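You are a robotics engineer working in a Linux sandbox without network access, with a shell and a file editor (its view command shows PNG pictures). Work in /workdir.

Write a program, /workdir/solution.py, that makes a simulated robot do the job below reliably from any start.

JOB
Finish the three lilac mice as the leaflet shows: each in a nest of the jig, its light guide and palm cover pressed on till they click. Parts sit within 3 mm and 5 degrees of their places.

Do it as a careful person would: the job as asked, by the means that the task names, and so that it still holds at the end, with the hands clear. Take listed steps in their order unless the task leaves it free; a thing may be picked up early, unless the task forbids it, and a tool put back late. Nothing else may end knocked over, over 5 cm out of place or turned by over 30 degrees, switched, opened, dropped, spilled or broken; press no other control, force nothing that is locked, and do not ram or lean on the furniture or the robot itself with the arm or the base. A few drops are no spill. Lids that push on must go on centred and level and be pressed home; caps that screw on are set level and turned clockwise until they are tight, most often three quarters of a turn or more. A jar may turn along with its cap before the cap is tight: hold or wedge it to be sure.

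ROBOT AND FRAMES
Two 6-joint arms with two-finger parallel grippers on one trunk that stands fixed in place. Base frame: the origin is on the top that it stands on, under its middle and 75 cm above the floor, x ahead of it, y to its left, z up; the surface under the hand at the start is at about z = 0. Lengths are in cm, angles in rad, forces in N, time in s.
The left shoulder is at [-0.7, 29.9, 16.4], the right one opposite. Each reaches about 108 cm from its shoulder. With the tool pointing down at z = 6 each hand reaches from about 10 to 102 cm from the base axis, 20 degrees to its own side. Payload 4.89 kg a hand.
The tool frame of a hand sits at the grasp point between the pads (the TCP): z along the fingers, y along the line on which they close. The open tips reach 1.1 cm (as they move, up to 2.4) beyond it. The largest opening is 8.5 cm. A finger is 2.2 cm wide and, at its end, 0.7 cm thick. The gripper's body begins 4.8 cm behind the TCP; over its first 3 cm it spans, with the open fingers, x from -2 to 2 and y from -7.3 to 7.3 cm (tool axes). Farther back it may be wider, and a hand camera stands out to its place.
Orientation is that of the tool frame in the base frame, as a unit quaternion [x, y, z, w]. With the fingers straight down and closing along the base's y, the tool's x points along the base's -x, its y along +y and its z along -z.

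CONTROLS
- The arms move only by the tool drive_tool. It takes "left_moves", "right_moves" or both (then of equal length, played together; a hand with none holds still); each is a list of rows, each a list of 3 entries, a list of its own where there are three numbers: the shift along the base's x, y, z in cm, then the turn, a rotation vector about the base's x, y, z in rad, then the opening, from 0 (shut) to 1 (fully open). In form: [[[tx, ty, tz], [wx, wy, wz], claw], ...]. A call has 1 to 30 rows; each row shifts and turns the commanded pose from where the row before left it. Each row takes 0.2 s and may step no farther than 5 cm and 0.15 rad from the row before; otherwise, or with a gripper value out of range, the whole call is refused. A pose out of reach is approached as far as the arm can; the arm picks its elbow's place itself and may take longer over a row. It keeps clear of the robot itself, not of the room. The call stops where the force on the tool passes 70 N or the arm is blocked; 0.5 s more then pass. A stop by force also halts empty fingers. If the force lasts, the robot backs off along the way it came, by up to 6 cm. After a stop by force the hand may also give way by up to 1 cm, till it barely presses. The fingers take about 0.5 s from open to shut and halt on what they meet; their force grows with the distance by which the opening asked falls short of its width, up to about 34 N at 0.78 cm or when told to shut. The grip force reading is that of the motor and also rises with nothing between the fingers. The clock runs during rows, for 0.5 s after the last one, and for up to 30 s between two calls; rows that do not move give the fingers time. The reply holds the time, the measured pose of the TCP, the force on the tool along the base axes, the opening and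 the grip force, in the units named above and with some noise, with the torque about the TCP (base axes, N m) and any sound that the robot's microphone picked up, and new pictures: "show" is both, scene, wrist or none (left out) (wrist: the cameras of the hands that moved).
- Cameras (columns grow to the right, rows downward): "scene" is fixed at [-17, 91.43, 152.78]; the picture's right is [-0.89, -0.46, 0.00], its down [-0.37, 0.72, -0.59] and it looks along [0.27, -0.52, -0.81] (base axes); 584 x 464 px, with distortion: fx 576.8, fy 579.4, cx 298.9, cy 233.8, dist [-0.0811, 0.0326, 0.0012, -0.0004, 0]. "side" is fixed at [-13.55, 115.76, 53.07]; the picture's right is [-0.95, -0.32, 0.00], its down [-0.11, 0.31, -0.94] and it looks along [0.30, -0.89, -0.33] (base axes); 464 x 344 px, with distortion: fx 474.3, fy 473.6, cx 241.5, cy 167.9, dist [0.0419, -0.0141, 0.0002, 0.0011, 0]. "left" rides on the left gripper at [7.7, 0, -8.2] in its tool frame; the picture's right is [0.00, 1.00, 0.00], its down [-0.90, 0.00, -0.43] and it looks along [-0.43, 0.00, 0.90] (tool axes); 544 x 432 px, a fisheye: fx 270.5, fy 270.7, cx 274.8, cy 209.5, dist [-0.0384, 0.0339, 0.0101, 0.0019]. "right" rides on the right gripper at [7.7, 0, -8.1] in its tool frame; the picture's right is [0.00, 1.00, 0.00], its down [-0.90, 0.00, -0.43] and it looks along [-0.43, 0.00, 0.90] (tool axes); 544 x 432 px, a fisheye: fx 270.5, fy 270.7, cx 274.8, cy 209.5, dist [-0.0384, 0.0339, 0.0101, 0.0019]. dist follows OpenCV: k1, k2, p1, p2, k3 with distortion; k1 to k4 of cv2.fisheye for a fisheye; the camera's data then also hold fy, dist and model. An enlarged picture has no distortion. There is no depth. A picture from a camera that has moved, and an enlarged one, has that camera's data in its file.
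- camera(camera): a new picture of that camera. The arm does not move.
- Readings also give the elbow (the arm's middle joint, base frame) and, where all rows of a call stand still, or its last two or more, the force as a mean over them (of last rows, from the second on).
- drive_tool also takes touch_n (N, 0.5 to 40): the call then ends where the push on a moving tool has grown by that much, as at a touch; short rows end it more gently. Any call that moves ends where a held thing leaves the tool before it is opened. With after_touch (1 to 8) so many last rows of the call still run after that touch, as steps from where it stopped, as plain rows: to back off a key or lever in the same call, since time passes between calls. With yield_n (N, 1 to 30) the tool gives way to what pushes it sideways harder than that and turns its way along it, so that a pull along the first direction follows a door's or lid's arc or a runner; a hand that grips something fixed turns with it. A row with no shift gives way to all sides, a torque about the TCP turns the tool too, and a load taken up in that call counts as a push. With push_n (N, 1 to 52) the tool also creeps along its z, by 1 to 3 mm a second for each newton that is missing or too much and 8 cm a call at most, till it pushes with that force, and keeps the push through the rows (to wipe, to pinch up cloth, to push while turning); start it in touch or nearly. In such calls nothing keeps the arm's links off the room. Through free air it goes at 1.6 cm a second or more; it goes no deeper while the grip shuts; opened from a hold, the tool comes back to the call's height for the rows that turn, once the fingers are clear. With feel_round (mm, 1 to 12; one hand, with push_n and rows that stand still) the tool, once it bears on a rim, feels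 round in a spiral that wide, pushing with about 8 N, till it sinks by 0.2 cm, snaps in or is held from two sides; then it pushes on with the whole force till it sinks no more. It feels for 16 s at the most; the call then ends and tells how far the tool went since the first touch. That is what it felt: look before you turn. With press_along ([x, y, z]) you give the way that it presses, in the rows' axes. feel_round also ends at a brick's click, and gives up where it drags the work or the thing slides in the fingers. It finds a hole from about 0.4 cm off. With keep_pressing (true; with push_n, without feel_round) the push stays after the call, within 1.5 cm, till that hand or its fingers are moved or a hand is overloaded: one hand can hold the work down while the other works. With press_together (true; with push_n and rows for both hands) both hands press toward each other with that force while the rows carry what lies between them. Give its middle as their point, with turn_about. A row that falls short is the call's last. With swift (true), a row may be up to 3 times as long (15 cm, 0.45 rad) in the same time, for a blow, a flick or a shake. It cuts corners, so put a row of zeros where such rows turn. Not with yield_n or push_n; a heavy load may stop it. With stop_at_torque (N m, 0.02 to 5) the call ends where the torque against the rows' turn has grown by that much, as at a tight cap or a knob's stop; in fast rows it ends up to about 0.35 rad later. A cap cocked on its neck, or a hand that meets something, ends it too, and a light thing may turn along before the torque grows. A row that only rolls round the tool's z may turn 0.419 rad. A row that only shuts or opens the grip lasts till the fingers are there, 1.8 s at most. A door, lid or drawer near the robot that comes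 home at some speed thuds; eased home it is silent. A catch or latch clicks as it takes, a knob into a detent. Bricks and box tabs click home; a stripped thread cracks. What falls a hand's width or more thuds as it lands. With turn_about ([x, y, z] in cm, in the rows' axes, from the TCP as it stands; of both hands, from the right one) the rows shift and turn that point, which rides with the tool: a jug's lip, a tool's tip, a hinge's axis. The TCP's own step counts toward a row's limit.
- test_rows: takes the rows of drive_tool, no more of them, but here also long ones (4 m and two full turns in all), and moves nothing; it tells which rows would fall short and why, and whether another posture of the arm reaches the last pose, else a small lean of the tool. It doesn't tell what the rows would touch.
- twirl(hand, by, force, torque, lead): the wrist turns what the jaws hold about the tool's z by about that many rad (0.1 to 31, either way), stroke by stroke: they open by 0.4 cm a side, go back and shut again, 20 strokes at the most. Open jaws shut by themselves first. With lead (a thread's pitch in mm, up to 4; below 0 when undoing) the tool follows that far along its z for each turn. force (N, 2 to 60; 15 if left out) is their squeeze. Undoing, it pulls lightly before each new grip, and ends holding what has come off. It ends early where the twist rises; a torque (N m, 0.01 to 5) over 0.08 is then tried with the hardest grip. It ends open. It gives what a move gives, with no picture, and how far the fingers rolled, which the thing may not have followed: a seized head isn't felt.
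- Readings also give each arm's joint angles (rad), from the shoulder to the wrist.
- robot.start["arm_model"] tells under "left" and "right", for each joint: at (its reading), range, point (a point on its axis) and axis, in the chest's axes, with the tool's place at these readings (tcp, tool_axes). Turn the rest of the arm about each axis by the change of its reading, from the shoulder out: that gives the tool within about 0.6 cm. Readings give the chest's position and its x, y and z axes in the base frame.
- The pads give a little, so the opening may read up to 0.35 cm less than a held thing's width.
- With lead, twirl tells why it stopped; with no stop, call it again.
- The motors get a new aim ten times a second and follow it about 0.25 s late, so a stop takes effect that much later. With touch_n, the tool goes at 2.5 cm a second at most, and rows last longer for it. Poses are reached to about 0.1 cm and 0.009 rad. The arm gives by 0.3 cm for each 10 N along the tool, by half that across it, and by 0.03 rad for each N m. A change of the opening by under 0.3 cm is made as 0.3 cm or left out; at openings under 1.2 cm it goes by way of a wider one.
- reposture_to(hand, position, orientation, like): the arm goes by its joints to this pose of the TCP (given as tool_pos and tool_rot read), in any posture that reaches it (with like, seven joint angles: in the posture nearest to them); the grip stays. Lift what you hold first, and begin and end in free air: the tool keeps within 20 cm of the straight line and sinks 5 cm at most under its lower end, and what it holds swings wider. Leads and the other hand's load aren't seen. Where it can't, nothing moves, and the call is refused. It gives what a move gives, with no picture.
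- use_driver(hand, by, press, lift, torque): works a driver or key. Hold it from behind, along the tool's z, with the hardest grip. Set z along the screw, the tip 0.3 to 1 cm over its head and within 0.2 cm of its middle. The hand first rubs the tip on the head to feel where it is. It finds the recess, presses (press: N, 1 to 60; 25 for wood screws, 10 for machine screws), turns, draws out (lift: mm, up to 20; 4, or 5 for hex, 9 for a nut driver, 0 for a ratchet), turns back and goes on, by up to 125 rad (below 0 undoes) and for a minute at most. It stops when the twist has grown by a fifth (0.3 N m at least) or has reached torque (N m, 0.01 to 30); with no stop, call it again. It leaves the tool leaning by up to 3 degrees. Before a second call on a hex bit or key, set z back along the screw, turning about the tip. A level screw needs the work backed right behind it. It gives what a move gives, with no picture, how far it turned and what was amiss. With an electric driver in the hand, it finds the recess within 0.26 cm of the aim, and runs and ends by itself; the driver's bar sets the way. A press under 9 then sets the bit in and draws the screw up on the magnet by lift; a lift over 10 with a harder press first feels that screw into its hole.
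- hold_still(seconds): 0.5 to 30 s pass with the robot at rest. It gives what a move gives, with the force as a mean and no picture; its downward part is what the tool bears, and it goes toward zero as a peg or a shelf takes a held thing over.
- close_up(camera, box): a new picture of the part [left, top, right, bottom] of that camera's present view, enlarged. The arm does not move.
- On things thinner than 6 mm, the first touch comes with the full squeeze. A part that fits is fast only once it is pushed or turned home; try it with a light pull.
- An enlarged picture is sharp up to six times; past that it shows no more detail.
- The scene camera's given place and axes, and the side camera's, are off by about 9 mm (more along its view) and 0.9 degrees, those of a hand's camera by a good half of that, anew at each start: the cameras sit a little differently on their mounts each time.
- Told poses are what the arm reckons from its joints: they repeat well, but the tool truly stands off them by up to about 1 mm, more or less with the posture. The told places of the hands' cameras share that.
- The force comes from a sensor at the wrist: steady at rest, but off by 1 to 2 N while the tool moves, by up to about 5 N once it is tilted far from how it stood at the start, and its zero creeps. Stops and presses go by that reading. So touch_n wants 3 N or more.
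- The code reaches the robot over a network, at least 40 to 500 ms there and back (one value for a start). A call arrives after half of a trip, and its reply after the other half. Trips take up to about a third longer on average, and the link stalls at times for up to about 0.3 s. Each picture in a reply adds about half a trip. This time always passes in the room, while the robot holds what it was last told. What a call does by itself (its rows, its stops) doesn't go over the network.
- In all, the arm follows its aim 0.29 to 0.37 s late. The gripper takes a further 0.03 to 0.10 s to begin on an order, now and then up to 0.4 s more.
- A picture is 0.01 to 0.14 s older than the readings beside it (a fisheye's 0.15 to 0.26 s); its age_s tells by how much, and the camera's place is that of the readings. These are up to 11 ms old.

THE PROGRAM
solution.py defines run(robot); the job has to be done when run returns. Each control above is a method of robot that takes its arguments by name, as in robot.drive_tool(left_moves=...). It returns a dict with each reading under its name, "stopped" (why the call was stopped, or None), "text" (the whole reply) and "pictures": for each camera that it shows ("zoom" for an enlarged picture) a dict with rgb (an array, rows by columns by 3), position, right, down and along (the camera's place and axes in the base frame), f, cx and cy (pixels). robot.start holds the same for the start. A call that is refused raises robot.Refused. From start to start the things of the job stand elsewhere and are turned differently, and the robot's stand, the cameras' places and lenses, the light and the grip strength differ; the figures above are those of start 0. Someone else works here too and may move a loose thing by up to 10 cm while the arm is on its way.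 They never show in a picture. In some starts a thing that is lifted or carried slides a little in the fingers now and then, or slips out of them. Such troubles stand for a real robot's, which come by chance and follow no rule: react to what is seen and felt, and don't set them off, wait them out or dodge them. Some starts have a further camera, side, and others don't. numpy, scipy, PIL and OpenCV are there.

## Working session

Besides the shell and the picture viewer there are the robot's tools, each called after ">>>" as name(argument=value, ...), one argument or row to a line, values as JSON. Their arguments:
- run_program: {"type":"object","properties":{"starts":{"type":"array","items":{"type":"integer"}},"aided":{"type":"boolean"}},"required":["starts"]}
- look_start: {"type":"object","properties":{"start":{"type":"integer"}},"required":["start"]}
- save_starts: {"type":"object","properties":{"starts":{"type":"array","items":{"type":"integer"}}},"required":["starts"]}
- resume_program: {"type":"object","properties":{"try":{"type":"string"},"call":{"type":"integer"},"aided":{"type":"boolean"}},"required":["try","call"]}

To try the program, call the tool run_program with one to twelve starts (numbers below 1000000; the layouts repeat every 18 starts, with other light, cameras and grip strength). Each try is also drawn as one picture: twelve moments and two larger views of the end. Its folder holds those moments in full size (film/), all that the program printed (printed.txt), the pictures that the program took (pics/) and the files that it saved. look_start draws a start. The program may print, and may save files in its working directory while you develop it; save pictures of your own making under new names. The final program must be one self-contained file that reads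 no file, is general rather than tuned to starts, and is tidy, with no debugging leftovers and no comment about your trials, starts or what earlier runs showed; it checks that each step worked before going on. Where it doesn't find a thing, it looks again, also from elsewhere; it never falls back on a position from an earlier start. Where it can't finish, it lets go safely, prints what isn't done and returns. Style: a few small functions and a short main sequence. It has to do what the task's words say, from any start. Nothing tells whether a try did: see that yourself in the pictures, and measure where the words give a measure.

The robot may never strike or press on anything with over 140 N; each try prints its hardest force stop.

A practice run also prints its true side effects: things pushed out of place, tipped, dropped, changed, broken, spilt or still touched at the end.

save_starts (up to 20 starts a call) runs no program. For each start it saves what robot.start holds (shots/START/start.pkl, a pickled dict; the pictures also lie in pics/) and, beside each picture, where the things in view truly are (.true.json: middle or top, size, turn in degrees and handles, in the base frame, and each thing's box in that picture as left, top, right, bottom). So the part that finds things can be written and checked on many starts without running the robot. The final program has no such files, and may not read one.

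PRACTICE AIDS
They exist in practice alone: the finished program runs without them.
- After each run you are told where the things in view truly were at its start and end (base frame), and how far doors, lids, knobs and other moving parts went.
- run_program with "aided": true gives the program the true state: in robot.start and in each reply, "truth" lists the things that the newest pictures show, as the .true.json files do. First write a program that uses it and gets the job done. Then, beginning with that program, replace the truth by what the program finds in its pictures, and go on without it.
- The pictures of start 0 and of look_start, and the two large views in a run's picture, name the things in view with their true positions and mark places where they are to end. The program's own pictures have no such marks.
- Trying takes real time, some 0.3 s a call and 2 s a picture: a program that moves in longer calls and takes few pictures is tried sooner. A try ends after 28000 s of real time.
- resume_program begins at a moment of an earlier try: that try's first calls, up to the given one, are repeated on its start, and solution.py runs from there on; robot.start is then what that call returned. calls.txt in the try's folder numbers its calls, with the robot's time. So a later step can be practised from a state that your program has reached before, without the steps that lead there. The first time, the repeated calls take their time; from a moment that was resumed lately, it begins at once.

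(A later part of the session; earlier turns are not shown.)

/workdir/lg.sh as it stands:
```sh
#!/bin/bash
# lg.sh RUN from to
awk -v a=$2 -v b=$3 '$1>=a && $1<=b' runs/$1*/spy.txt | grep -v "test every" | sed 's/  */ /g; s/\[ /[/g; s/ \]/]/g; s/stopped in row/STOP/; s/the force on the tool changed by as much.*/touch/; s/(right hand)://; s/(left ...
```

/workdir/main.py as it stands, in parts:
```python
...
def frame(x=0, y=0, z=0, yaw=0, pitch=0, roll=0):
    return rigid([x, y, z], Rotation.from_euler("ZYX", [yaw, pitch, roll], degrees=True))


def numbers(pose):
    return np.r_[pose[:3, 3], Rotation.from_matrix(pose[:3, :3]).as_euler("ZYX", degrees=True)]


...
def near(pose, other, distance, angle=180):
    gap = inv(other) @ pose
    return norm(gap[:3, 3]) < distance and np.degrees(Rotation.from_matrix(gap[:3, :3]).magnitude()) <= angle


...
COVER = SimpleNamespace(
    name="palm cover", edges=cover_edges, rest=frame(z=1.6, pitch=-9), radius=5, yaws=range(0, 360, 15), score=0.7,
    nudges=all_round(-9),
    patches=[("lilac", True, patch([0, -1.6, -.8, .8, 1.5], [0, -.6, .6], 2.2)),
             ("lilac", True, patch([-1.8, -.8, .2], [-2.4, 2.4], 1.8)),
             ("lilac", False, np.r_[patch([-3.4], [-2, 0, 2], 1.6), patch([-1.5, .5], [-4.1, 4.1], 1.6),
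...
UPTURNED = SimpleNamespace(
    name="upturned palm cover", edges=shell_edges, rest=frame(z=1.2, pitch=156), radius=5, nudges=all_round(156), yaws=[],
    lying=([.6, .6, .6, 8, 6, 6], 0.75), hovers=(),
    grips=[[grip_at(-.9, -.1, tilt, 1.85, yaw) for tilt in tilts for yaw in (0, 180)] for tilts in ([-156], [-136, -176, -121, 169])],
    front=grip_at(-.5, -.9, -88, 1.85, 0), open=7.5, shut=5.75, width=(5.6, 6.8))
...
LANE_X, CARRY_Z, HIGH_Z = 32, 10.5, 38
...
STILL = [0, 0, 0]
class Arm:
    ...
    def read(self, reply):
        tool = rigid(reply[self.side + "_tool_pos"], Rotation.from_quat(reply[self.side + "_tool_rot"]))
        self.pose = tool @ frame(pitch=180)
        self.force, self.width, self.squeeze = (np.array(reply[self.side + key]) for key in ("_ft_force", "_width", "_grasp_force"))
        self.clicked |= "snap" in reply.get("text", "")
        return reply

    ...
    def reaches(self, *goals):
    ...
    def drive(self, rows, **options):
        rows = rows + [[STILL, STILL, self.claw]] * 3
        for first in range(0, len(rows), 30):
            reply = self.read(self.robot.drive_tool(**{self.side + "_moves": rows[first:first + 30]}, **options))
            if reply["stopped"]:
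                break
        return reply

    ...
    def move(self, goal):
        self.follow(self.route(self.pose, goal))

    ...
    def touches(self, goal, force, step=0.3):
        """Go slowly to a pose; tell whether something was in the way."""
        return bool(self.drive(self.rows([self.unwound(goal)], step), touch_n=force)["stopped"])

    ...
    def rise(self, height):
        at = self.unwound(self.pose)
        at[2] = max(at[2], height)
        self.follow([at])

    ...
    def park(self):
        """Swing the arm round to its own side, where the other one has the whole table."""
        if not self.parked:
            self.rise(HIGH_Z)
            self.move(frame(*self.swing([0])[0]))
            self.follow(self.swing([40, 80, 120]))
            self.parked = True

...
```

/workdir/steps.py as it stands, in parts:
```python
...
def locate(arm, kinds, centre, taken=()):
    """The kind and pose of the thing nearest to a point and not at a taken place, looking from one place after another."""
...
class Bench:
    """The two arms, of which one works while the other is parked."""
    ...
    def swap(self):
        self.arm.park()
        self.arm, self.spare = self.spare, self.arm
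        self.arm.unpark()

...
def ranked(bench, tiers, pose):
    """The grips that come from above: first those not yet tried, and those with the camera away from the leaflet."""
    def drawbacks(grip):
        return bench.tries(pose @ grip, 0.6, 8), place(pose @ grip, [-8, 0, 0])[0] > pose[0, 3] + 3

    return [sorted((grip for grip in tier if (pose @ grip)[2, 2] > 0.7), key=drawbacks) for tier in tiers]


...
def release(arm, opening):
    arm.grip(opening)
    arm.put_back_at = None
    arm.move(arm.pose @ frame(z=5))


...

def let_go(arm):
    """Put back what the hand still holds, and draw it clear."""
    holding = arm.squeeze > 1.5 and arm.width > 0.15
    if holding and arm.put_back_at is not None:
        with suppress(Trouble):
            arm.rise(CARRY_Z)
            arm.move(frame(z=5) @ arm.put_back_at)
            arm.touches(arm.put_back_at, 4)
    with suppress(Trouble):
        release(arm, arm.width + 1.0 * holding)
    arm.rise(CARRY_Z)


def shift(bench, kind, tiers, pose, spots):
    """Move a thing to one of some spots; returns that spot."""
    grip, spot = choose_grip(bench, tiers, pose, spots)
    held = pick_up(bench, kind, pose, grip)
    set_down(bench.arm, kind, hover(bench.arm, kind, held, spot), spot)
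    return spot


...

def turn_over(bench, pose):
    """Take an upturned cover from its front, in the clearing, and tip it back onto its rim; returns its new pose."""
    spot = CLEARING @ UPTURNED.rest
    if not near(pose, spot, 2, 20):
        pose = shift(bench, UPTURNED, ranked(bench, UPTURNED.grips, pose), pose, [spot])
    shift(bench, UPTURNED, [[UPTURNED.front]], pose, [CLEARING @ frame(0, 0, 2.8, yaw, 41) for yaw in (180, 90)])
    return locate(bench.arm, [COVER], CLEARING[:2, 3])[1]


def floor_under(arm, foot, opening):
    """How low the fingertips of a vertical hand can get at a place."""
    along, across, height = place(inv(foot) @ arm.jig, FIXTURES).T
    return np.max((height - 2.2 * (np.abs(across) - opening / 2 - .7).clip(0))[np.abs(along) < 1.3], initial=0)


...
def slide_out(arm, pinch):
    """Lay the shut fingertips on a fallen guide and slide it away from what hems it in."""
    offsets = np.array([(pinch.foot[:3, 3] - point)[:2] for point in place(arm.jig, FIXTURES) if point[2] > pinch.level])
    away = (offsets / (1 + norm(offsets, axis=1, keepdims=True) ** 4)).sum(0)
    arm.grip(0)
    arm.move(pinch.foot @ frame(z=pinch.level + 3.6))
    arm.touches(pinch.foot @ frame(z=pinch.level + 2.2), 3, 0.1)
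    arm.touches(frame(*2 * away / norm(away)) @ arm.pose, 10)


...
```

```bash
cd /workdir && python3 - <<'EOF'
s=open('steps.py').read()
s=s.replace('''    arm.touches(frame(*2 * away / norm(away)) @ arm.pose, 10)
''','''    arm.drive([[STILL, STILL, 0]] * 5 + [[[*0.2 * away / norm(away), 0], STILL, 0]] * 12, push_n=7, yield_n=12)
''')
open('steps.py','w').write(s)
EOF
cat core.py arm.py steps.py > main.py
```

```text
(no output)
```

>>> resume_program(
  try="032_start206",
  call=181,
  aided=true,
)

```text
start 206: the program ran to its end; ended at 756 s after 191 calls; force stops 1, the hardest at 70 N; side effects: none; picture: runs/035_start206/film.png
truly, at the start (base frame, cm): bare lilac mouse middle [9.9, 24.9, 1.9], turned -47.0 degrees; bare lilac mouse middle [32.8, 61.5, 1.9], turned -82.0 degrees; bare lilac mouse middle [14.9, 72.9, 1.9], turned -47.0 degrees; pink light guide middle [23.8, 1.2, 1.6], turned -90.0 degrees; lilac palm cover middle [24.1, -8.0, 1.6], turned -93.0 degrees; pink light guide middle [32.0, 1.2, 1.6], turned -90.0 degrees; lilac palm cover middle [31.3, -7.7, 1.6], turned -90.0 degrees; pink light guide middle [40.2, 1.2, 1.6], turned -90.0 degrees; lilac palm cover middle [41.2, -7.2, 1.6], turned -88.0 degrees; yellow speed button middle [31.8, 61.3, 3.4], slid to -0.0 (shut 0.0, open 0.1); yellow thumb button middle [32.0, 58.3, 2.2], slid to -0.0 (shut 0.0, open 0.1); left mouse button middle [30.4, 59.3, 2.7], turned to -0.0 degrees (shut 0.0, open 1.0); right mouse button middle [29.9, 62.9, 2.7], turned to -0.0 degrees (shut 0.0, open 1.0); scroll wheel middle [29.4, 61.0, 2.4], turned to -0.0 degrees (shut 0.0, open 360.0); leaflet middle [58.0, 24.2, 13.3], turned -88.0 degrees; yellow thumb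 button middle [16.1, 69.8, 2.2], slid to -0.0 (shut 0.0, open 0.1)
truly, at the end (base frame, cm): bare lilac mouse middle [32.7, 35.0, 2.9], turned -90.0 degrees; bare lilac mouse middle [32.6, 14.9, 2.9], turned -90.0 degrees; bare lilac mouse middle [32.7, 25.0, 2.9], turned -90.0 degrees; pink light guide middle [23.8, 1.2, 1.6], turned -90.0 degrees; lilac palm cover middle [24.1, -8.0, 1.6], turned -93.0 degrees; pink light guide middle [32.0, 1.2, 1.6], turned -90.0 degrees; lilac palm cover middle [31.3, -7.7, 1.6], turned -90.0 degrees; pink light guide middle [33.6, 14.9, 3.8], turned 90.0 degrees; lilac palm cover middle [41.2, -7.2, 1.6], turned -88.0 degrees; yellow speed button middle [31.6, 14.9, 4.4], slid to -0.0 (shut 0.0, open 0.1); left mouse button middle [29.9, 13.0, 3.7], turned to -0.0 degrees (shut 0.0, open 1.0); right mouse button middle [29.9, 16.7, 3.7], turned to -0.0 degrees (shut 0.0, open 1.0); yellow thumb button middle [31.3, 11.8, 3.2], slid to -0.0 (shut 0.0, open 0.1); scroll wheel middle [29.1, 14.9, 3.4], turned to -0.0 degrees (shut 0.0, open 360.0); yellow thumb button middle [31.5, 21.9, 3.2], slid to -0.0 (shut 0.0, open 0.1); left mouse button middle [30.1, 23.1, 3.7], turned to -0.0 degrees (shut 0.0, open 1.0)
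truly, parts that move: yellow speed button slides from 0 (shut) to 1 (open) mm: -0 at the start, -0 to -0 on the way, -0 at the end; yellow thumb button slides from 0 (shut) to 1 (open) mm: -0 at the start, -0 to -0 on the way, -0 at the end; left mouse button turns from 0 (shut) to 1 (open) degrees: -0 at the start, -0 to -0 on the way, -0 at the end; right mouse button turns from 0 (shut) to 1 (open) degrees: -0 at the start, -0 to -0 on the way, -0 at the end; scroll wheel turns from 0 (shut) to 360 (open) degrees: -0 at the start, -0 to -0 on the way, -0 at the end; left mouse button turns from 0 (shut) to 1 (open) degrees: -0 at the start, -0 to -0 on the way, -0 at the end; left mouse button turns from 0 (shut) to 1 (open) degrees: -0 at the start, -0 to -0 on the way, -0 at the end; right mouse button turns from 0 (shut) to 1 (open) degrees: -0 at the start, -0 to -0 on the way, -0 at the end
23 guide had to be slid out first.
45 guide had to be slid out first.
66 guide had to be slid out first.
88 fallen guide was not gripped.
115 guide has to be laid flat first.
188 DONE guide -10
calls 191 pics 33 t 756.1 real 737
```

>>> resume_program(
  try="032_start206",
  call=445,
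  aided=true,
)

```text
start 206: the program ran to its end; ended at 929 s after 48 calls; force stops 0; side effects: none; picture: runs/036_start206/film.png
truly, at the start (base frame, cm): bare lilac mouse middle [9.9, 24.9, 1.9], turned -47.0 degrees; bare lilac mouse middle [32.8, 61.5, 1.9], turned -82.0 degrees; bare lilac mouse middle [14.9, 72.9, 1.9], turned -47.0 degrees; pink light guide middle [23.8, 1.2, 1.6], turned -90.0 degrees; lilac palm cover middle [24.1, -8.0, 1.6], turned -93.0 degrees; pink light guide middle [32.0, 1.2, 1.6], turned -90.0 degrees; lilac palm cover middle [31.3, -7.7, 1.6], turned -90.0 degrees; pink light guide middle [40.2, 1.2, 1.6], turned -90.0 degrees; lilac palm cover middle [41.2, -7.2, 1.6], turned -88.0 degrees; yellow speed button middle [31.8, 61.3, 3.4], slid to -0.0 (shut 0.0, open 0.1); yellow thumb button middle [32.0, 58.3, 2.2], slid to -0.0 (shut 0.0, open 0.1); left mouse button middle [30.4, 59.3, 2.7], turned to -0.0 degrees (shut 0.0, open 1.0); right mouse button middle [29.9, 62.9, 2.7], turned to -0.0 degrees (shut 0.0, open 1.0); scroll wheel middle [29.4, 61.0, 2.4], turned to -0.0 degrees (shut 0.0, open 360.0); leaflet middle [58.0, 24.2, 13.3], turned -88.0 degrees; yellow thumb button middle [16.1, 69.8, 2.2], slid to -0.0 (shut 0.0, open 0.1)
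truly, at the end (base frame, cm): bare lilac mouse middle [32.6, 35.0, 2.9], turned -90.0 degrees; bare lilac mouse middle [32.7, 15.2, 2.9], turned -89.0 degrees; bare lilac mouse middle [32.7, 25.1, 2.9], turned -89.0 degrees; pink light guide middle [33.6, 35.0, 3.8], turned -90.0 degrees; lilac palm cover middle [24.1, -8.0, 1.6], turned -93.0 degrees; pink light guide middle [33.8, 25.1, 3.8], turned -89.0 degrees; lilac palm cover middle [36.6, 15.2, 3.4], turned -93.0 degrees; pink light guide middle [38.5, 11.9, 1.2], turned -138.0 degrees; lilac palm cover middle [38.4, -10.0, 1.4], turned 133.0 degrees; yellow speed button middle [31.8, 15.2, 4.4], slid to -0.0 (shut 0.0, open 0.1); right mouse button middle [30.1, 17.0, 3.7], turned to -0.0 degrees (shut 0.0, open 1.0); left mouse button middle [30.1, 13.3, 3.7], turned to -0.0 degrees (shut 0.0, open 1.0); yellow thumb button middle [31.5, 12.1, 3.2], slid to -0.0 (shut 0.0, open 0.1); scroll wheel middle [29.3, 15.1, 3.4], turned to 0.0 degrees (shut 0.0, open 360.0); yellow thumb button middle [31.5, 22.0, 3.2], slid to -0.0 (shut 0.0, open 0.1); yellow speed button middle [31.7, 25.1, 4.4], slid to -0.0 (shut 0.0, open 0.1)
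truly, parts that move: yellow speed button slides from 0 (shut) to 1 (open) mm: -0 at the start, -0 to -0 on the way, -0 at the end; yellow thumb button slides from 0 (shut) to 1 (open) mm: -0 at the start, -0 to -0 on the way, -0 at the end; left mouse button turns from 0 (shut) to 1 (open) degrees: -0 at the start, -0 to -0 on the way, -0 at the end; right mouse button turns from 0 (shut) to 1 (open) degrees: -0 at the start, -0 to -0 on the way, -0 at the end; scroll wheel turns from 0 (shut) to 360 (open) degrees: -0 at the start, -0 to -0 on the way, 0 at the end; left mouse button turns from 0 (shut) to 1 (open) degrees: -0 at the start, -0 to -0 on the way, -0 at the end; left mouse button turns from 0 (shut) to 1 (open) degrees: -0 at the start, -0 to -0 on the way, -0 at the end; right mouse button turns from 0 (shut) to 1 (open) degrees: -0 at the start, -0 to -0 on the way, -0 at the end
45 DONE palm cover -10
calls 48 pics 9 t 928.9 real 123
```

>>> resume_program(
  try="032_start202",
  call=461,
  aided=true,
)

```text
start 202: the program ran to its end; ended at 1150 s after 108 calls; force stops 1, the hardest at 75 N; side effects: none; picture: runs/037_start202/film.png
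truly, at the start (base frame, cm): bare lilac mouse middle [30.3, 33.0, 1.9], turned -107.0 degrees; bare lilac mouse middle [13.9, 3.5, 1.9], turned 29.0 degrees; bare lilac mouse middle [38.4, 47.7, 1.9], turned -143.0 degrees; pink light guide middle [28.8, -23.8, 1.6], turned -90.0 degrees; lilac palm cover middle [28.7, -34.3, 1.6], turned -95.0 degrees; pink light guide middle [37.0, -23.8, 1.6], turned -90.0 degrees; lilac palm cover middle [36.8, -34.5, 1.6], turned -89.0 degrees; pink light guide middle [45.2, -23.8, 1.6], turned -90.0 degrees; lilac palm cover middle [44.5, -33.2, 1.6], turned -87.0 degrees; leaflet middle [65.6, 0.2, 13.3], turned -88.0 degrees; yellow speed button middle [29.4, 33.2, 3.4], slid to -0.0 (shut 0.0, open 0.1); yellow thumb button middle [28.2, 30.4, 2.2], slid to -0.0 (shut 0.0, open 0.1); left mouse button middle [27.2, 32.0, 2.7], turned to -0.0 degrees (shut 0.0, open 1.0); right mouse button middle [28.3, 35.5, 2.7], turned to -0.0 degrees (shut 0.0, open 1.0); scroll wheel middle [27.0, 34.0, 2.4], turned to -0.0 degrees (shut 0.0, open 360.0); yellow speed button middle [37.8, 48.5, 3.4], slid to -0.0 (shut 0.0, open 0.1)
truly, at the end (base frame, cm): bare lilac mouse middle [37.7, -9.9, 2.9], turned -90.0 degrees; bare lilac mouse middle [37.6, 10.1, 2.9], turned -89.0 degrees; bare lilac mouse middle [37.6, 0.0, 2.9], turned -89.0 degrees; pink light guide middle [38.6, 10.1, 3.8], turned -90.0 degrees; lilac palm cover middle [41.5, 0.1, 3.4], turned -88.0 degrees; pink light guide middle [38.7, 0.0, 3.8], turned -89.0 degrees; lilac palm cover middle [11.0, 14.0, 1.0], turned -179.0 degrees; pink light guide middle [38.8, -9.9, 3.8], turned -90.0 degrees; lilac palm cover middle [41.6, -9.9, 3.4], turned -90.0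 degrees; yellow speed button middle [36.7, 0.0, 4.4], slid to -0.0 (shut 0.0, open 0.1); right mouse button middle [34.9, 1.8, 3.7], turned to -0.0 degrees (shut 0.0, open 1.0); left mouse button middle [35.0, -1.9, 3.7], turned to -0.0 degrees (shut 0.0, open 1.0); yellow thumb button middle [36.4, -3.1, 3.2], slid to -0.0 (shut 0.0, open 0.1); scroll wheel middle [34.2, -0.1, 3.4], turned to -0.0 degrees (shut 0.0, open 360.0); yellow thumb button middle [36.3, 7.0, 3.2], slid to -0.0 (shut 0.0, open 0.1); yellow speed button middle [36.8, -9.9, 4.4], slid to -0.0 (shut 0.0, open 0.1)
truly, parts that move: yellow speed button slides from 0 (shut) to 1 (open) mm: -0 at the start, -0 to -0 on the way, -0 at the end; yellow thumb button slides from 0 (shut) to 1 (open) mm: -0 at the start, -0 to -0 on the way, -0 at the end; left mouse button turns from 0 (shut) to 1 (open) degrees: -0 at the start, -0 to -0 on the way, -0 at the end; right mouse button turns from 0 (shut) to 1 (open) degrees: -0 at the start, -0 to -0 on the way, -0 at the end; scroll wheel turns from 0 (shut) to 360 (open) degrees: -0 at the start, -0 to -0 on the way, -0 at the end; right mouse button turns from 0 (shut) to 1 (open) degrees: -0 at the start, -0 to -0 on the way, -0 at the end; right mouse button turns from 0 (shut) to 1 (open) degrees: -0 at the start, -0 to -0 on the way, -0 at the end; left mouse button turns from 0 (shut) to 1 (open) degrees: -0 at the start, -0 to -0 on the way, -0 at the end
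35 left : out of reach.
52 no grip is within reach.
105 DONE palm cover 0
calls 108 pics 18 t 1150.1 real 349
```

```bash
cd /workdir && ./lg.sh 035_start206 15 116 150 | grep -E "push_n|pinch_up|STOP|PRINT| R " | cut -c1-170; echo; ./lg.sh 037_start202 5 70 170 | grep -vE "g 0\.[0-9] *$"
```

```text
15 R r fallen #3 m=[1.] at [37.93 12.13 1.84 -42.61 -80.28 -158.15] [37.9, 12.1, 1.7] 97
19 M pinch_up r guide #4 m=0.99 at [37.97 12.11 1.72 -73.92] d [-0.11 0.01 0.07 7.79 0.38 -0.07] err [0.07 0.01 0.02] -51.9 tilt 97
22 r 18 {'touch_n': 3} t 380.8 p [37.18, 9.98, 4.0] F [-0.3, 0.0, 0.9] w 0.0 g 28.2 STOP 12  touch
23 r 20 {'push_n': 7, 'yield_n': 12} t 385.6 p [38.23, 7.86, 2.76] F [-0.6, -0.4, 1.2] w 0.0 g 29.1 
23 PRINT Trying again: the light guide had to be slid out first.
32 R r fallen #6 m=[0.26 1.] at [38. 12.06 2.03 86.53 83.9 117.85] [38.1, 12.1, 1.7] 95
37 R r fallen #7 m=[1.] at [38.05 12.11 1.62 -86.63 -76.93 -123.75] [38.1, 12.1, 1.7] 95
41 M pinch_up r guide #8 m=1.00 at [38.09 12.11 1.76 -93.8] d [0.14 -0.05 0.01 -3.22 3.43 0.11] err [-0.01 0.01 0.06] -62.8 tilt 95
44 r 17 {'touch_n': 3} t 435.3 p [38.66, 11.82, 4.33] F [-0.4, -0.2, 1.1] w 0.0 g 29.5 STOP 13  touch
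45 r 20 {'push_n': 7, 'yield_n': 12} t 440.1 p [40.16, 10.11, 3.38] F [-3.9, 2.6, 7.3] w 0.0 g 29.9 
45 PRINT Trying again: the light guide had to be slid out first.
53 R r fallen #10 m=[0.28 0.97] at [38.42 11.91 1.81 -107.69 86.1 -60.05] [38.6, 12.0, 1.2] 90
58 R r fallen #11 m=[1.] at [38.56 11.91 1.2 -110. -86.76 -118.65] [38.6, 12.0, 1.2] 90
62 M pinch_up r guide #12 m=0.97 at [38.54 11.91 1.32 -2.29] d [0.12 0.01 -0.02 -4.76 -0.28 0.42] err [-0.06 -0.09 0.12] 45.7 tilt 90
65 r 17 {'touch_n': 3} t 484.0 p [39.51, 12.17, 3.73] F [-0.6, 0.3, 0.8] w 0.0 g 27.1 STOP 14  touch
66 r 20 {'push_n': 7, 'yield_n': 12} t 488.8 p [41.17, 10.53, 3.73] F [-3.1, -0.5, 8.1] w 0.0 g 26.8 
66 PRINT Trying again: the light guide had to be slid out first.
74 R r fallen #14 m=[0.28 1.] at [39.85 10.46 1.97 71.44 -85.66 60.7] [40.1, 10.5, 1.2] 90
78 R r fallen #15 m=[0.99] at [39.98 10.52 1.37 86.98 -87.87 45.03] [40.1, 10.5, 1.2] 90
82 M pinch_up r guide #16 m=0.74 at [39.98 10.54 1.3 96.17] d [-0.07 -0.02 -0.02 0.66 -0.33 0.05] err [-0.12 0.04 0.1] 144.2 tilt 90
87 r 16 {'touch_n': 5} t 529.5 p [36.53, 9.03, 3.6] F [-0.8, 0.1, 0.7] w 1.32 g 0.1 STOP 12  touch
88 PRINT Trying again: the fallen light guide was not gripped.
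90 r 5 t 533.9 p [36.39, 9.09, 8.61] F [-1.0, 0.2, -0.4] w 0.0 g 26.5 STOP 3  the held thing left the tool; the commanded pose is now the measured one
99 R r fallen #19 m=[0.27 1.] at [39.86 10.4 2.01 -104.77 85.65 -57.29] [40.1, 10.5, 1.2] 90
103 R r fallen #20 m=[0.99] at [39.97 10.46 1.4 88.27 -87.57 44.21] [40.1, 10.5, 1.2] 90
107 M pinch_up r guide #21 m=0.77 at [40. 10.46 1.3 109.39] d [-0.1 -0.03 0.02 0.9 0.11 0.11] err [-0.1 -0.04 0.1] 156.4 tilt 90
112 r 16 {'touch_n': 5} t 581.3 p [38.26, 8.97, 3.39] F [-0.8, 0.5, 0.5] w 1.77 g 0.1 STOP 13  touch
115 PRINT Trying again: the light guide has to be laid flat first.

8 R l palm c #1 m=[0.15 0.15] NONE at [35.35 2.88 1.68 -162.23 -9.78 -0.99] [23.7, -0.9, 1.0] 156
9 R l upturn #2 m=[0.17 0.18] NONE at [35.38 -6.8 0.94 -91.5 26.17 -179.33] [41.6, -9.9, 3.4] 0
10 R l upturn #3 m=[0.72 0.97] at [23.76 -0.88 1.15 -11.63 24.58 174.79] [23.7, -0.9, 1.0] 156
14 M pick_up l cover #4 m=0.97 at [23.69 -0.93 0.97 -11.52] d [0.02 0.04 0.18 -0.01 0.93 -0.32] err [-0.01 -0.03 -0.03] 177.5 tilt 156
17 M pick_up l cover #5 m=0.97 at [23.72 -0.95 0.98 -11.53] d [0.03 0.02 -0.01 0. -0.07 -0.01] err [0.02 -0.05 -0.02] 177.5 tilt 156
21 l 4 t 960.9 p [22.95, -0.65, 3.34] F [-0.4, 1.0, 2.9] w 6.16 g 9.8 
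22 l 6 t 963.0 p [22.96, -0.63, 10.4] F [-0.2, 0.0, 0.3] w 6.16 g 9.1 
23 l 28 t 969.5 p [11.0, 13.28, 9.01] F [-0.3, 0.2, -0.1] w 6.16 g 9.6 
24 l 5 t 971.4 p [11.02, 13.16, 4.79] F [-0.4, -0.1, 0.1] w 6.16 g 9.3 
25 l 4 t 973.1 p [11.01, 13.16, 4.68] F [-0.7, -0.7, 0.5] w 6.16 g 9.3 
26 l 4 t 974.7 p [11.0, 13.28, 4.68] F [-0.2, -0.6, -0.3] w 6.16 g 8.8 
27 l 8 {'touch_n': 5} t 977.2 p [10.98, 13.22, 3.24] F [-0.3, -0.5, 1.0] w 6.16 g 10.0 
34 M pick_up l cover #6 m=0.97 at [11.02 14.08 0.98 88.37] d [0.16 0.02 0.17 1.49 0.13 -4.9] err [0.02 0.08 -0.02] 177.4 tilt 156
35 l 7 t 997.1 p [10.88, 6.86, 5.02] F [0.2, -0.3, 1.8] w 7.56 g 0.1 left hand out of reach, approached as far as the arm can: row 2 (row 2: the arm would meet the robot'
35 PRINT Trying again: the left arm did not arrive: out of reach.
44 R l upturn #8 m=[0.48 0.95] at [11.1 14.05 1.14 88.08 23.59 173.75] [11.0, 14.0, 1.0] 156
45 test left hand would fall short: row 9 (row 9: the arm would meet the robot's body; short by 7.0 cm and 0.0 rad; another posture of the arm reaches the las
46 test left hand would fall short: row 9 (row 9: the arm would meet the robot's body; short by 7.0 cm and 0.0 rad; another posture of the arm reaches the las
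51 test right hand would fall short: row 9, 17, 18 (row 9: the arm would meet the robot's body; short by 4.2 cm and 0.0 rad; no clear posture reaches the last
52 test right hand would fall short: row 9 (row 9: the arm would meet the robot's body; short by 4.2 cm and 0.0 rad; another posture of the arm reaches the la
52 PRINT Trying again: no grip is within reach.
60 R r palm c #10 m=[1. 1.] at [28.6 -34.3 1.48 -5.15 -9. -0.09] [28.7, -34.3, 1.6] 9
61 test right hand would fall short: row 2, 3 (row 2: the arm would meet the robot's body; short by 4.7 cm and 0.0 rad; another posture of the arm reaches the
62 test right hand would fall short: row 10 (row 10: the arm would meet the robot's body; short by 2.9 cm and 0.0 rad; another posture of the arm reaches the 
```

```bash
cd /workdir && grep -nE "force on the tool passed|70 N|75 N|7[0-9] N" runs/035_start206/spy.txt runs/037_start202/spy.txt | cut -c1-260 | head -5; ./lg.sh 035_start206 83 92 200; ./lg.sh 037_start202 35 42 200
```

```text
runs/035_start206/spy.txt:188:186    l 4  t 749.2 p [33.91, 14.82, 7.31] F [0.0, -0.9, 2.3] w 0.0 g 29.3 heard: snap stops so far: 1, the hardest at 70 N stopped in row 3 (left hand): the force on the tool passed its limit at 70 N (the readings are from after 
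runs/035_start206/spy.txt:189:187    l 4  t 750.8 p [33.92, 14.8, 11.27] F [0.2, 0.2, -0.4] w 0.0 g 29.3 stops so far: 1, the hardest at 70 N
runs/035_start206/spy.txt:192:189    l 4  t 752.7 p [33.93, 14.8, 11.28] F [0.3, 0.2, -0.4] w 0.0 g 29.5 stops so far: 1, the hardest at 70 N
runs/035_start206/spy.txt:193:190    l 5  t 754.5 p [33.9, 14.85, 16.3] F [0.6, -0.2, -0.5] w 0.0 g 29.6 stops so far: 1, the hardest at 70 N
runs/035_start206/spy.txt:194:191    l 4  t 756.1 p [33.89, 14.85, 16.29] F [0.6, -0.3, -0.4] w 0.0 g 30.2 stops so far: 1, the hardest at 70 N
83 r 4 t 521.5 p [36.52, 9.06, 8.34] F [-1.2, 0.3, 0.5] w 1.35 g 0.1 
84 r 4 t 523.1 p [36.55, 9.05, 4.95] F [-0.6, 0.1, 0.1] w 1.35 g 0.0 
85 r 4 t 524.7 p [36.54, 9.06, 4.85] F [-0.7, 0.0, 0.3] w 1.35 g 0.1 
86 r 4 t 526.3 p [36.62, 9.06, 4.92] F [-0.8, 0.3, 0.2] w 1.35 g 0.0 
87 r 16 {'touch_n': 5} t 529.5 p [36.53, 9.03, 3.6] F [-0.8, 0.1, 0.7] w 1.32 g 0.1 STOP 12  touch
88 r 4 t 531.2 p [36.53, 9.04, 3.72] F [-1.0, 0.2, 2.9] w 0.0 g 26.6 
88 PRINT Trying again: the fallen light guide was not gripped.
89 r 4 t 532.8 p [36.53, 9.04, 3.72] F [-1.2, 0.1, 3.0] w 0.0 g 27.2 
90 r 5 t 533.9 p [36.39, 9.09, 8.61] F [-1.0, 0.2, -0.4] w 0.0 g 26.5 STOP 3  the held thing left the tool; the commanded pose is now the measured one
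91 r 4 t 535.4 p [36.37, 9.08, 10.51] F [-1.0, 0.3, -0.4] w 0.0 g 26.4 
92 r 4 t 537.6 p [36.37, 9.08, 10.51] F [-0.5, 0.6, -0.5] w 8.52 g 0.1 
35 l 7 t 997.1 p [10.88, 6.86, 5.02] F [0.2, -0.3, 1.8] w 7.56 g 0.1 left hand out of reach, approached as far as the arm can: row 2 (row 2: the arm would meet the robot's body; short by 0.4 cm and 0.
35 PRINT Trying again: the left arm did not arrive: out of reach.
36 l 4 t 998.8 p [10.88, 6.85, 5.01] F [0.2, -0.5, 1.7] w 7.56 g 0.0 
37 l 5 t 1000.7 p [10.87, 2.19, 6.91] F [-0.7, 0.0, 1.9] w 7.56 g 0.0 
38 l 5 t 1002.5 p [10.89, 2.19, 10.52] F [0.0, 0.2, 1.1] w 7.56 g 0.0 
39 l 4 t 1004.4 p [10.89, 2.19, 10.51] F [0.2, 0.2, 1.1] w 8.51 g 0.2 
41 l 30 t 1011.6 p [31.94, 5.93, 37.9] F [-0.8, 0.9, -0.6] w 8.51 g 0.0 
42 l 3 t 1013.1 p [31.94, 5.93, 37.9] F [-0.9, 0.7, -0.7] w 8.51 g 0.0 
```

```bash
cd /workdir && ./lg.sh 035_start206 165 187 150; echo; grep -nE "passed its limit" runs/037_start202/spy.txt | cut -c1-200;  ./lg.sh 037_start202 92 104 120; grep -h "snap" runs/026*/spy.txt runs/032*/spy.txt 2>/dev/null | grep -c . ; grep -h "passed its limit" runs/0[23]*/spy.txt | cut -c1-110 | head -20
```

```text
165 M seated l mouse #29 m=0.84 at [32.55 14.92 0.99 -0.28] d [-0.02 -0.08 -0.02 0.02 0.28 0.11] err [-0.04 0.01 -0.01] -0.3 tilt 0
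166 l 4 t 720.0 p [33.88, 15.06, 7.63] F [0.4, 0.2, 0.2] w 0.36 g 32.2 
167 l 4 t 721.5 p [33.88, 15.06, 7.63] F [0.8, 0.4, 0.1] w 0.36 g 32.6 
168 l 4 t 723.1 p [33.88, 15.07, 7.72] F [0.1, 0.0, 0.2] w 0.36 g 32.3 
169 l 4 t 724.7 p [33.77, 15.04, 7.72] F [0.2, -0.1, -0.1] w 0.36 g 32.7 
170 l 4 t 726.3 p [33.77, 15.04, 7.72] F [0.3, -0.1, 0.0] w 0.36 g 32.6 
171 l 4 t 727.9 p [33.65, 15.11, 7.71] F [0.4, -0.2, 0.0] w 0.36 g 32.3 
172 l 4 t 729.5 p [33.59, 15.07, 7.71] F [1.7, -0.2, 0.2] w 0.36 g 32.7 
173 l 7 {'touch_n': 5} t 731.0 p [33.56, 15.09, 7.24] F [0.0, -0.2, 0.9] w 0.36 g 32.1 STOP 4  touch
174 l 4 t 732.8 p [33.57, 15.09, 7.24] F [0.2, -0.3, -0.1] w 0.99 g 0.0 
175 l 5 t 734.5 p [33.54, 15.18, 12.24] F [0.5, -0.6, -0.1] w 0.99 g 0.0 
176 M seated l mouse #30 m=0.95 at [32.5 14.92 0.99 0.2] d [-0.07 -0.08 -0.03 0.5 0.28 0.17] err [-0.09 0.01 -0.01] 0.2 tilt 0
177 M seated l guide #31 m=1.00 at [33.59 14.93 3.88 -0.24] d [0.01 0.02 0.13 -0.44 -0.05 0.11] err [-0.01 0.03 -0.02] 179.8 tilt 0
178 l 4 t 737.0 p [33.55, 15.18, 12.23] F [0.5, -0.6, -0.2] w 0.0 g 29.4 
179 l 4 t 738.6 p [33.84, 14.91, 10.46] F [0.2, 0.1, -0.3] w 0.0 g 29.9 
180 l 4 t 740.1 p [33.82, 14.9, 8.02] F [0.2, -0.6, 0.7] w 0.0 g 29.7 
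181 l 4 t 741.7 p [33.82, 14.87, 7.71] F [0.1, -0.2, 0.2] w 0.0 g 30.0 
182 l 4 t 743.3 p [33.81, 14.89, 7.53] F [-0.1, 0.1, 0.1] w 0.0 g 30.3 
183 l 4 t 744.9 p [33.85, 14.87, 7.4] F [-0.7, 0.0, 5.5] w 0.0 g 29.7 
184 l 4 t 746.5 p [33.87, 14.85, 7.37] F [-2.2, 0.9, 11.0] w 0.0 g 26.8 
185 l 4 t 748.1 p [33.89, 14.82, 7.34] F [-3.2, 1.6, 16.5] w 0.0 g 26.9 
186 l 4 t 749.2 p [33.91, 14.82, 7.31] F [0.0, -0.9, 2.3] w 0.0 g 29.3 heard: snap  STOP 3  the force on the tool passed its limit at 70 N (the readin
187 l 4 t 750.8 p [33.92, 14.8, 11.27] F [0.2, 0.2, -0.4] w 0.0 g 29.3 

92 M seated l cover #16 m=1.00 at [41.47 0.02 3.48 0.67] d [0.02 -0.03 0.08 -0.47 -0.11 -0.07] err [-0.03 -0.08 -0.12] -
93 l 4 t 1125.7 p [41.47, 0.07, 9.43] F [-1.0, 1.0, -0.4] w 0.0 g 21.2 
94 l 5 t 1127.6 p [41.08, 0.01, 10.4] F [0.3, -0.7, -0.4] w 0.0 g 21.0 
95 l 4 t 1129.3 p [41.04, 0.09, 7.85] F [-0.1, -0.2, -0.2] w 0.0 g 21.6 
96 l 4 t 1130.9 p [41.0, -0.0, 7.92] F [-0.4, -0.1, 0.2] w 0.0 g 21.8 
97 l 4 t 1132.6 p [41.15, 0.08, 7.93] F [-0.6, 0.2, 0.1] w 0.0 g 21.6 
98 l 4 t 1134.3 p [41.14, 0.06, 7.73] F [-0.4, -0.2, -0.3] w 0.0 g 20.8 
99 l 4 t 1136.0 p [41.14, 0.06, 7.42] F [0.1, -0.6, 0.6] w 0.0 g 21.3 
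100 l 4 t 1137.6 p [41.15, 0.05, 7.39] F [-0.6, 0.0, 4.8] w 0.0 g 20.2 
101 l 4 t 1139.3 p [41.16, 0.04, 7.37] F [-1.5, 0.6, 9.6] w 0.0 g 20.3 
102 l 4 t 1141.0 p [41.15, -0.0, 7.29] F [-3.7, 1.1, 16.0] w 0.0 g 20.5 
103 l 4 t 1142.7 p [41.15, 0.05, 7.26] F [-3.4, 3.4, 20.4] w 0.0 g 19.9 heard: snap 
104 l 4 t 1144.4 p [41.14, 0.05, 10.41] F [-0.2, -0.3, -1.3] w 0.0 g 21.2 
26
406    r 4  t 792.2 p [41.19, 0.03, 7.36] F [0.7, -0.4, 2.3] w 0.0 g 23.9 heard: snap stops so far: 1, the har
185    r 4  t 365.4 p [33.84, 15.19, 7.38] F [-0.1, -0.4, 1.1] w 0.0 g 28.9 heard: snap stops so far: 1, the h
414    r 4  t 724.2 p [31.09, -4.91, 7.27] F [0.6, -1.4, 2.4] w 0.0 g 33.2 head pan, tilt: [0.059, 1.114] hear
422    l 4  t 674.8 p [36.49, 4.9, 6.93] F [0.6, 0.1, 0.0] w 0.0 g 35.4 stops so far: 1, the hardest at 70 N s
174    l 4  t 331.5 p [38.99, -10.08, 7.64] F [0.2, 0.5, 5.3] w 0.0 g 0.0 stops so far: 1, the hardest at 70 N
372    r 4  t 715.2 p [41.12, -10.09, 7.27] F [1.9, -0.2, 2.8] w 0.0 g 19.3 heard: snap stops so far: 1, the h
428    l 4  t 759.2 p [31.27, -4.96, 7.28] F [-0.4, -0.7, 1.5] w 0.0 g 36.2 head pan, tilt: [0.059, 1.114] hea
211    r 4  t 387.5 p [32.12, -28.68, 5.12] F [-0.2, 1.5, 5.6] w 0.0 g 32.6 stops so far: 1, the hardest at 70
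195    l 30  t 312.2 p [33.39, -7.48, 6.82] F [1.5, -1.3, 7.4] w 2.2 g 0.1 the left forearm leant on something
main.Trouble: the left arm did not arrive: stopped in row 30 (left hand): the force on the tool passed its lim
214    l 4  t 443.8 p [30.47, -24.36, 4.08] F [-2.0, -0.9, 1.3] w 3.44 g 0.0 stops so far: 1, the hardest at 7
248    l 6  t 513.6 p [31.99, -31.38, 3.65] F [0.8, -1.0, 1.4] w 0.35 g 37.6 stops so far: 2, the hardest at 7
248 PRINT Trying again: the left arm did not arrive: stopped in row 4 (left hand): the force on the tool passe
136    r 18  t 275.1 p [13.16, 5.11, 6.22] F [-0.5, 0.1, 4.6] w 0.0 g 20.5 stops so far: 1, the hardest at 75 
404    l 4  t 835.4 p [36.23, -15.04, 7.28] F [0.0, -0.1, 0.2] w 0.0 g 24.6 heard: snap stops so far: 1, the h
186    l 4  t 749.2 p [33.91, 14.82, 7.31] F [0.0, -0.9, 2.3] w 0.0 g 29.3 heard: snap stops so far: 1, the ha
```

```bash
cd /workdir && cat > reach.py <<'EOF'
import numpy as np
from main import *
def run(robot):
    b=Bench(robot); b.arm.rise(38); b.spare.park(); out=open('reach.txt','w')
    for k in range(2):
        if k: b.swap()
        a=b.arm; a.move(frame(32,20,20))
        for x in (27,37,45):
            for y in (20,30,40,50,55):
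                s=f"{a.side[0]} x{x} y{y} "
                for yaw in (0,45,90,135,180,-135,-90,-45):
                    C=frame(x,y,0,yaw); h=C@UPTURNED.rest@UPTURNED.front
                    ok=a.reaches(h@frame(z=9),h@frame(z=4),frame(z=-.7)@h)
                    s+=f" | {yaw}:"+('.' if not ok else ''.join('Y' if a.reaches(h,C@frame(0,0,2.2,g,41)@UPTURNED.front) else 'n' for g in (180,90,-90,0)))
                print(s,file=out,flush=True)
    h=UPTURNED.rest@UPTURNED.front; print(numbers(h),numbers(frame(0,0,2.8,180,41)@UPTURNED.front))
EOF
cat > solution.py <<'EOF'
import sys; sys.path.insert(0,'/workdir')
from reach import run
EOF
python3 - <<'EOF'
s=open('/workdir/steps.py').read()
a=s.index('def let_go'); b=s.index('def shift(')
s=s[:a]+'''def let_go(arm):
    """Put back what the hand still holds, and draw it clear."""
    arm.shift(STILL)
    holding = arm.squeeze > 1.5 and arm.width > 0.15
    if holding and arm.put_back_at is not None:
        with suppress(Trouble):
            arm.rise(CARRY_Z)
            arm.move(frame(z=CARRY_Z - arm.put_back_at[2, 3]) @ arm.put_back_at)
            arm.touches(arm.put_back_at, 4)
    with suppress(Trouble):
        release(arm, arm.width + 1.0 * holding)
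    arm.rise(CARRY_Z)


'''+s[b:]
open('/workdir/steps.py','w').write(s)
EOF
cat core.py arm.py steps.py > main.py
```

```text
(no output)
```

>>> run_program(
  starts=[0],
  aided=true,
)

```text
start 0: the program ran to its end; ended at 287 s after 670 calls; force stops 0; side effects: none; picture: runs/038_start0/film.png
truly, at the start (base frame, cm): bare lilac mouse middle [26.8, 18.0, 1.9], turned -22.0 degrees; bare lilac mouse middle [42.2, 19.2, 1.9], turned -19.0 degrees; bare lilac mouse middle [23.6, 35.3, 1.9], turned 176.0 degrees; pink light guide middle [28.8, -33.8, 1.6], turned -90.0 degrees; lilac palm cover middle [28.0, -43.6, 1.6], turned -89.0 degrees; pink light guide middle [37.0, -33.8, 1.6], turned -90.0 degrees; lilac palm cover middle [36.7, -42.6, 1.6], turned -92.0 degrees; pink light guide middle [45.2, -33.8, 1.6], turned -90.0 degrees; lilac palm cover middle [45.7, -42.6, 1.6], turned -82.0 degrees; left mouse button middle [43.1, 16.1, 2.7], turned to -0.0 degrees (shut 0.0, open 1.0); yellow speed button middle [41.9, 18.3, 3.4], slid to -0.0 (shut 0.0, open 0.1); scroll wheel middle [41.1, 16.0, 2.4], turned to -0.0 degrees (shut 0.0, open 360.0); yellow thumb button middle [44.7, 17.0, 2.2], slid to -0.0 (shut 0.0, open 0.1); leaflet middle [65.3, -10.2, 13.3], turned -90.0 degrees; right mouse button middle [39.6, 17.3, 2.7], turned to -0.0 degrees (shut 0.0, open 1.0); yellow thumb button middle [29.2, 15.7, 2.2], slid to -0.0 (shut 0.0, open 0.1)
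truly, at the end (base frame, cm): bare lilac mouse middle [26.8, 18.0, 1.9], turned -22.0 degrees; bare lilac mouse middle [42.2, 19.2, 1.9], turned -19.0 degrees; bare lilac mouse middle [23.6, 35.3, 1.9], turned 176.0 degrees; pink light guide middle [28.8, -33.8, 1.6], turned -90.0 degrees; lilac palm cover middle [28.0, -43.6, 1.6], turned -89.0 degrees; pink light guide middle [37.0, -33.8, 1.6], turned -90.0 degrees; lilac palm cover middle [36.7, -42.6, 1.6], turned -92.0 degrees; pink light guide middle [45.2, -33.8, 1.6], turned -90.0 degrees; lilac palm cover middle [45.7, -42.6, 1.6], turned -82.0 degrees; yellow speed button middle [26.4, 17.1, 3.4], slid to -0.0 (shut 0.0, open 0.1); yellow thumb button middle [29.2, 15.7, 2.2], slid to -0.0 (shut 0.0, open 0.1); left mouse button middle [27.5, 14.9, 2.7], turned to -0.0 degrees (shut 0.0, open 1.0); right mouse button middle [39.6, 17.3, 2.7], turned to -0.0 degrees (shut 0.0, open 1.0); yellow speed button middle [41.9, 18.3, 3.4], slid to -0.0 (shut 0.0, open 0.1); right mouse button middle [24.1, 16.2, 2.7], turned to -0.0 degrees (shut 0.0, open 1.0); scroll wheel middle [25.5, 14.8, 2.4], turned to -0.0 degrees (shut 0.0, open 360.0)
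truly, parts that move: left mouse button turns from 0 (shut) to 1 (open) degrees: -0 at the start, -0 to -0 on the way, -0 at the end; yellow speed button slides from 0 (shut) to 1 (open) mm: -0 at the start, -0 to -0 on the way, -0 at the end; scroll wheel turns from 0 (shut) to 360 (open) degrees: -0 at the start, -0 to -0 on the way, -0 at the end; yellow thumb button slides from 0 (shut) to 1 (open) mm: -0 at the start, -0 to -0 on the way, -0 at the end; right mouse button turns from 0 (shut) to 1 (open) degrees: -0 at the start, -0 to -0 on the way, -0 at the end; right mouse button turns from 0 (shut) to 1 (open) degrees: -0 at the start, -0 to -0 on the way, -0 at the end; right mouse button turns from 0 (shut) to 1 (open) degrees: -0 at the start, -0 to -0 on the way, -0 at the end; right mouse button turns from 0 (shut) to 1 (open) degrees: -0 at the start, -0 to -0 on the way, -0 at the end
[ 1.80599988  0.          2.91858143  0.         68.          0.        ] [ 2.32081226e+00 -2.84217531e-16  3.71048786e+00  1.80000000e+02
 -4.70000000e+01  0.00000000e+00]
```

```bash
cd /workdir && cat runs/038*/reach.txt
```

```text
r x27 y20  | 0:YYYY | 45:. | 90:. | 135:. | 180:. | -135:. | -90:YYYY | -45:YYYn
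r x27 y30  | 0:. | 45:. | 90:. | 135:. | 180:. | -135:. | -90:YYYn | -45:YYnn
r x27 y40  | 0:. | 45:. | 90:. | 135:. | 180:. | -135:. | -90:Ynnn | -45:nYnn
r x27 y50  | 0:. | 45:. | 90:. | 135:. | 180:. | -135:. | -90:nnnn | -45:nnnn
r x27 y55  | 0:. | 45:. | 90:. | 135:. | 180:. | -135:. | -90:nnnn | -45:nnnn
r x37 y20  | 0:. | 45:. | 90:. | 135:. | 180:. | -135:YYYY | -90:YYYY | -45:YYnY
r x37 y30  | 0:. | 45:. | 90:. | 135:. | 180:. | -135:YnYn | -90:YYYn | -45:YYnn
r x37 y40  | 0:. | 45:. | 90:. | 135:. | 180:. | -135:. | -90:Ynnn | -45:nYnn
r x37 y50  | 0:. | 45:. | 90:. | 135:. | 180:. | -135:. | -90:nnnn | -45:nnnn
r x37 y55  | 0:. | 45:. | 90:. | 135:. | 180:. | -135:. | -90:nnnn | -45:.
r x45 y20  | 0:. | 45:. | 90:. | 135:. | 180:. | -135:. | -90:YYYn | -45:YYnY
r x45 y30  | 0:. | 45:. | 90:. | 135:. | 180:. | -135:YnYn | -90:YYnn | -45:YYnY
r x45 y40  | 0:. | 45:. | 90:. | 135:. | 180:. | -135:. | -90:Ynnn | -45:nYnn
r x45 y50  | 0:. | 45:. | 90:. | 135:. | 180:. | -135:. | -90:nnnn | -45:.
r x45 y55  | 0:. | 45:. | 90:. | 135:. | 180:. | -135:. | -90:nnnn | -45:.
l x27 y20  | 0:YYnn | 45:YYnY | 90:. | 135:. | 180:. | -135:. | -90:YnYn | -45:YYYn
l x27 y30  | 0:nYnn | 45:YYnn | 90:. | 135:. | 180:. | -135:nnnn | -90:Ynnn | -45:YnYn
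l x27 y40  | 0:YYnn | 45:nYnn | 90:nnnn | 135:. | 180:. | -135:. | -90:YnYn | -45:Ynnn
l x27 y50  | 0:YnYn | 45:YYnn | 90:YYnn | 135:. | 180:. | -135:. | -90:. | -45:YnYn
l x27 y55  | 0:YnYn | 45:YYnn | 90:YYnn | 135:nnnn | 180:. | -135:. | -90:. | -45:YnYn
l x37 y20  | 0:YYYn | 45:YYnY | 90:YYnY | 135:. | 180:. | -135:YnYY | -90:YnYY | -45:YYYn
l x37 y30  | 0:nYYn | 45:YYnY | 90:nnnn | 135:. | 180:. | -135:. | -90:YnnY | -45:YYYn
l x37 y40  | 0:YYYn | 45:YYnn | 90:nnnY | 135:. | 180:. | -135:. | -90:YnYY | -45:YnYn
l x37 y50  | 0:YYYn | 45:nYnn | 90:YYnY | 135:nnnn | 180:. | -135:. | -90:. | -45:YnnY
l x37 y55  | 0:YnYn | 45:nYYn | 90:YYnY | 135:YnnY | 180:. | -135:. | -90:. | -45:YnnY
l x45 y20  | 0:YYYY | 45:YYnY | 90:YYnY | 135:. | 180:. | -135:. | -90:YnYY | -45:YYYn
l x45 y30  | 0:nYYn | 45:YYnY | 90:nnnn | 135:. | 180:. | -135:. | -90:YnnY | -45:YYYn
l x45 y40  | 0:YYYn | 45:YYnY | 90:nnnY | 135:. | 180:. | -135:. | -90:YnYY | -45:YnYY
l x45 y50  | 0:YYYn | 45:YYnY | 90:YYnY | 135:nnnn | 180:. | -135:. | -90:. | -45:YnYY
l x45 y55  | 0:YnYn | 45:YYYn | 90:YYnY | 135:YYnY | 180:. | -135:. | -90:. | -45:YnYY
```

```bash
cd /workdir && python3 - <<'EOF'
s=open('/workdir/steps.py').read()
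a=s.index('def turn_over'); b=s.index('def floor_under')
s=s[:a]+'''def turn_over(bench, pose):
    """Move an upturned cover beside the jig, take it from its front and tip it back onto its rim; returns its new pose."""
    spot = frame(40, bench.arm.jig[1, 3] + 31, 0, 45)
    if not near(pose, spot @ UPTURNED.rest, 2.5, 20):
        pose = shift(bench, UPTURNED, ranked(bench, UPTURNED.grips, pose), pose, [spot @ UPTURNED.rest])
    shift(bench, UPTURNED, [[UPTURNED.front]], pose, [spot @ frame(0, 0, 2.8, yaw, 41) for yaw in (180, 90)])
    return locate(bench.arm, [COVER], spot[:2, 3])[1]


'''+s[b:]
open('/workdir/steps.py','w').write(s)
EOF
cat core.py arm.py steps.py > main.py
cat > solution.py <<'EOF'
import sys; sys.path.insert(0,'/workdir')
from res import run
EOF
```

```text
(no output)
```

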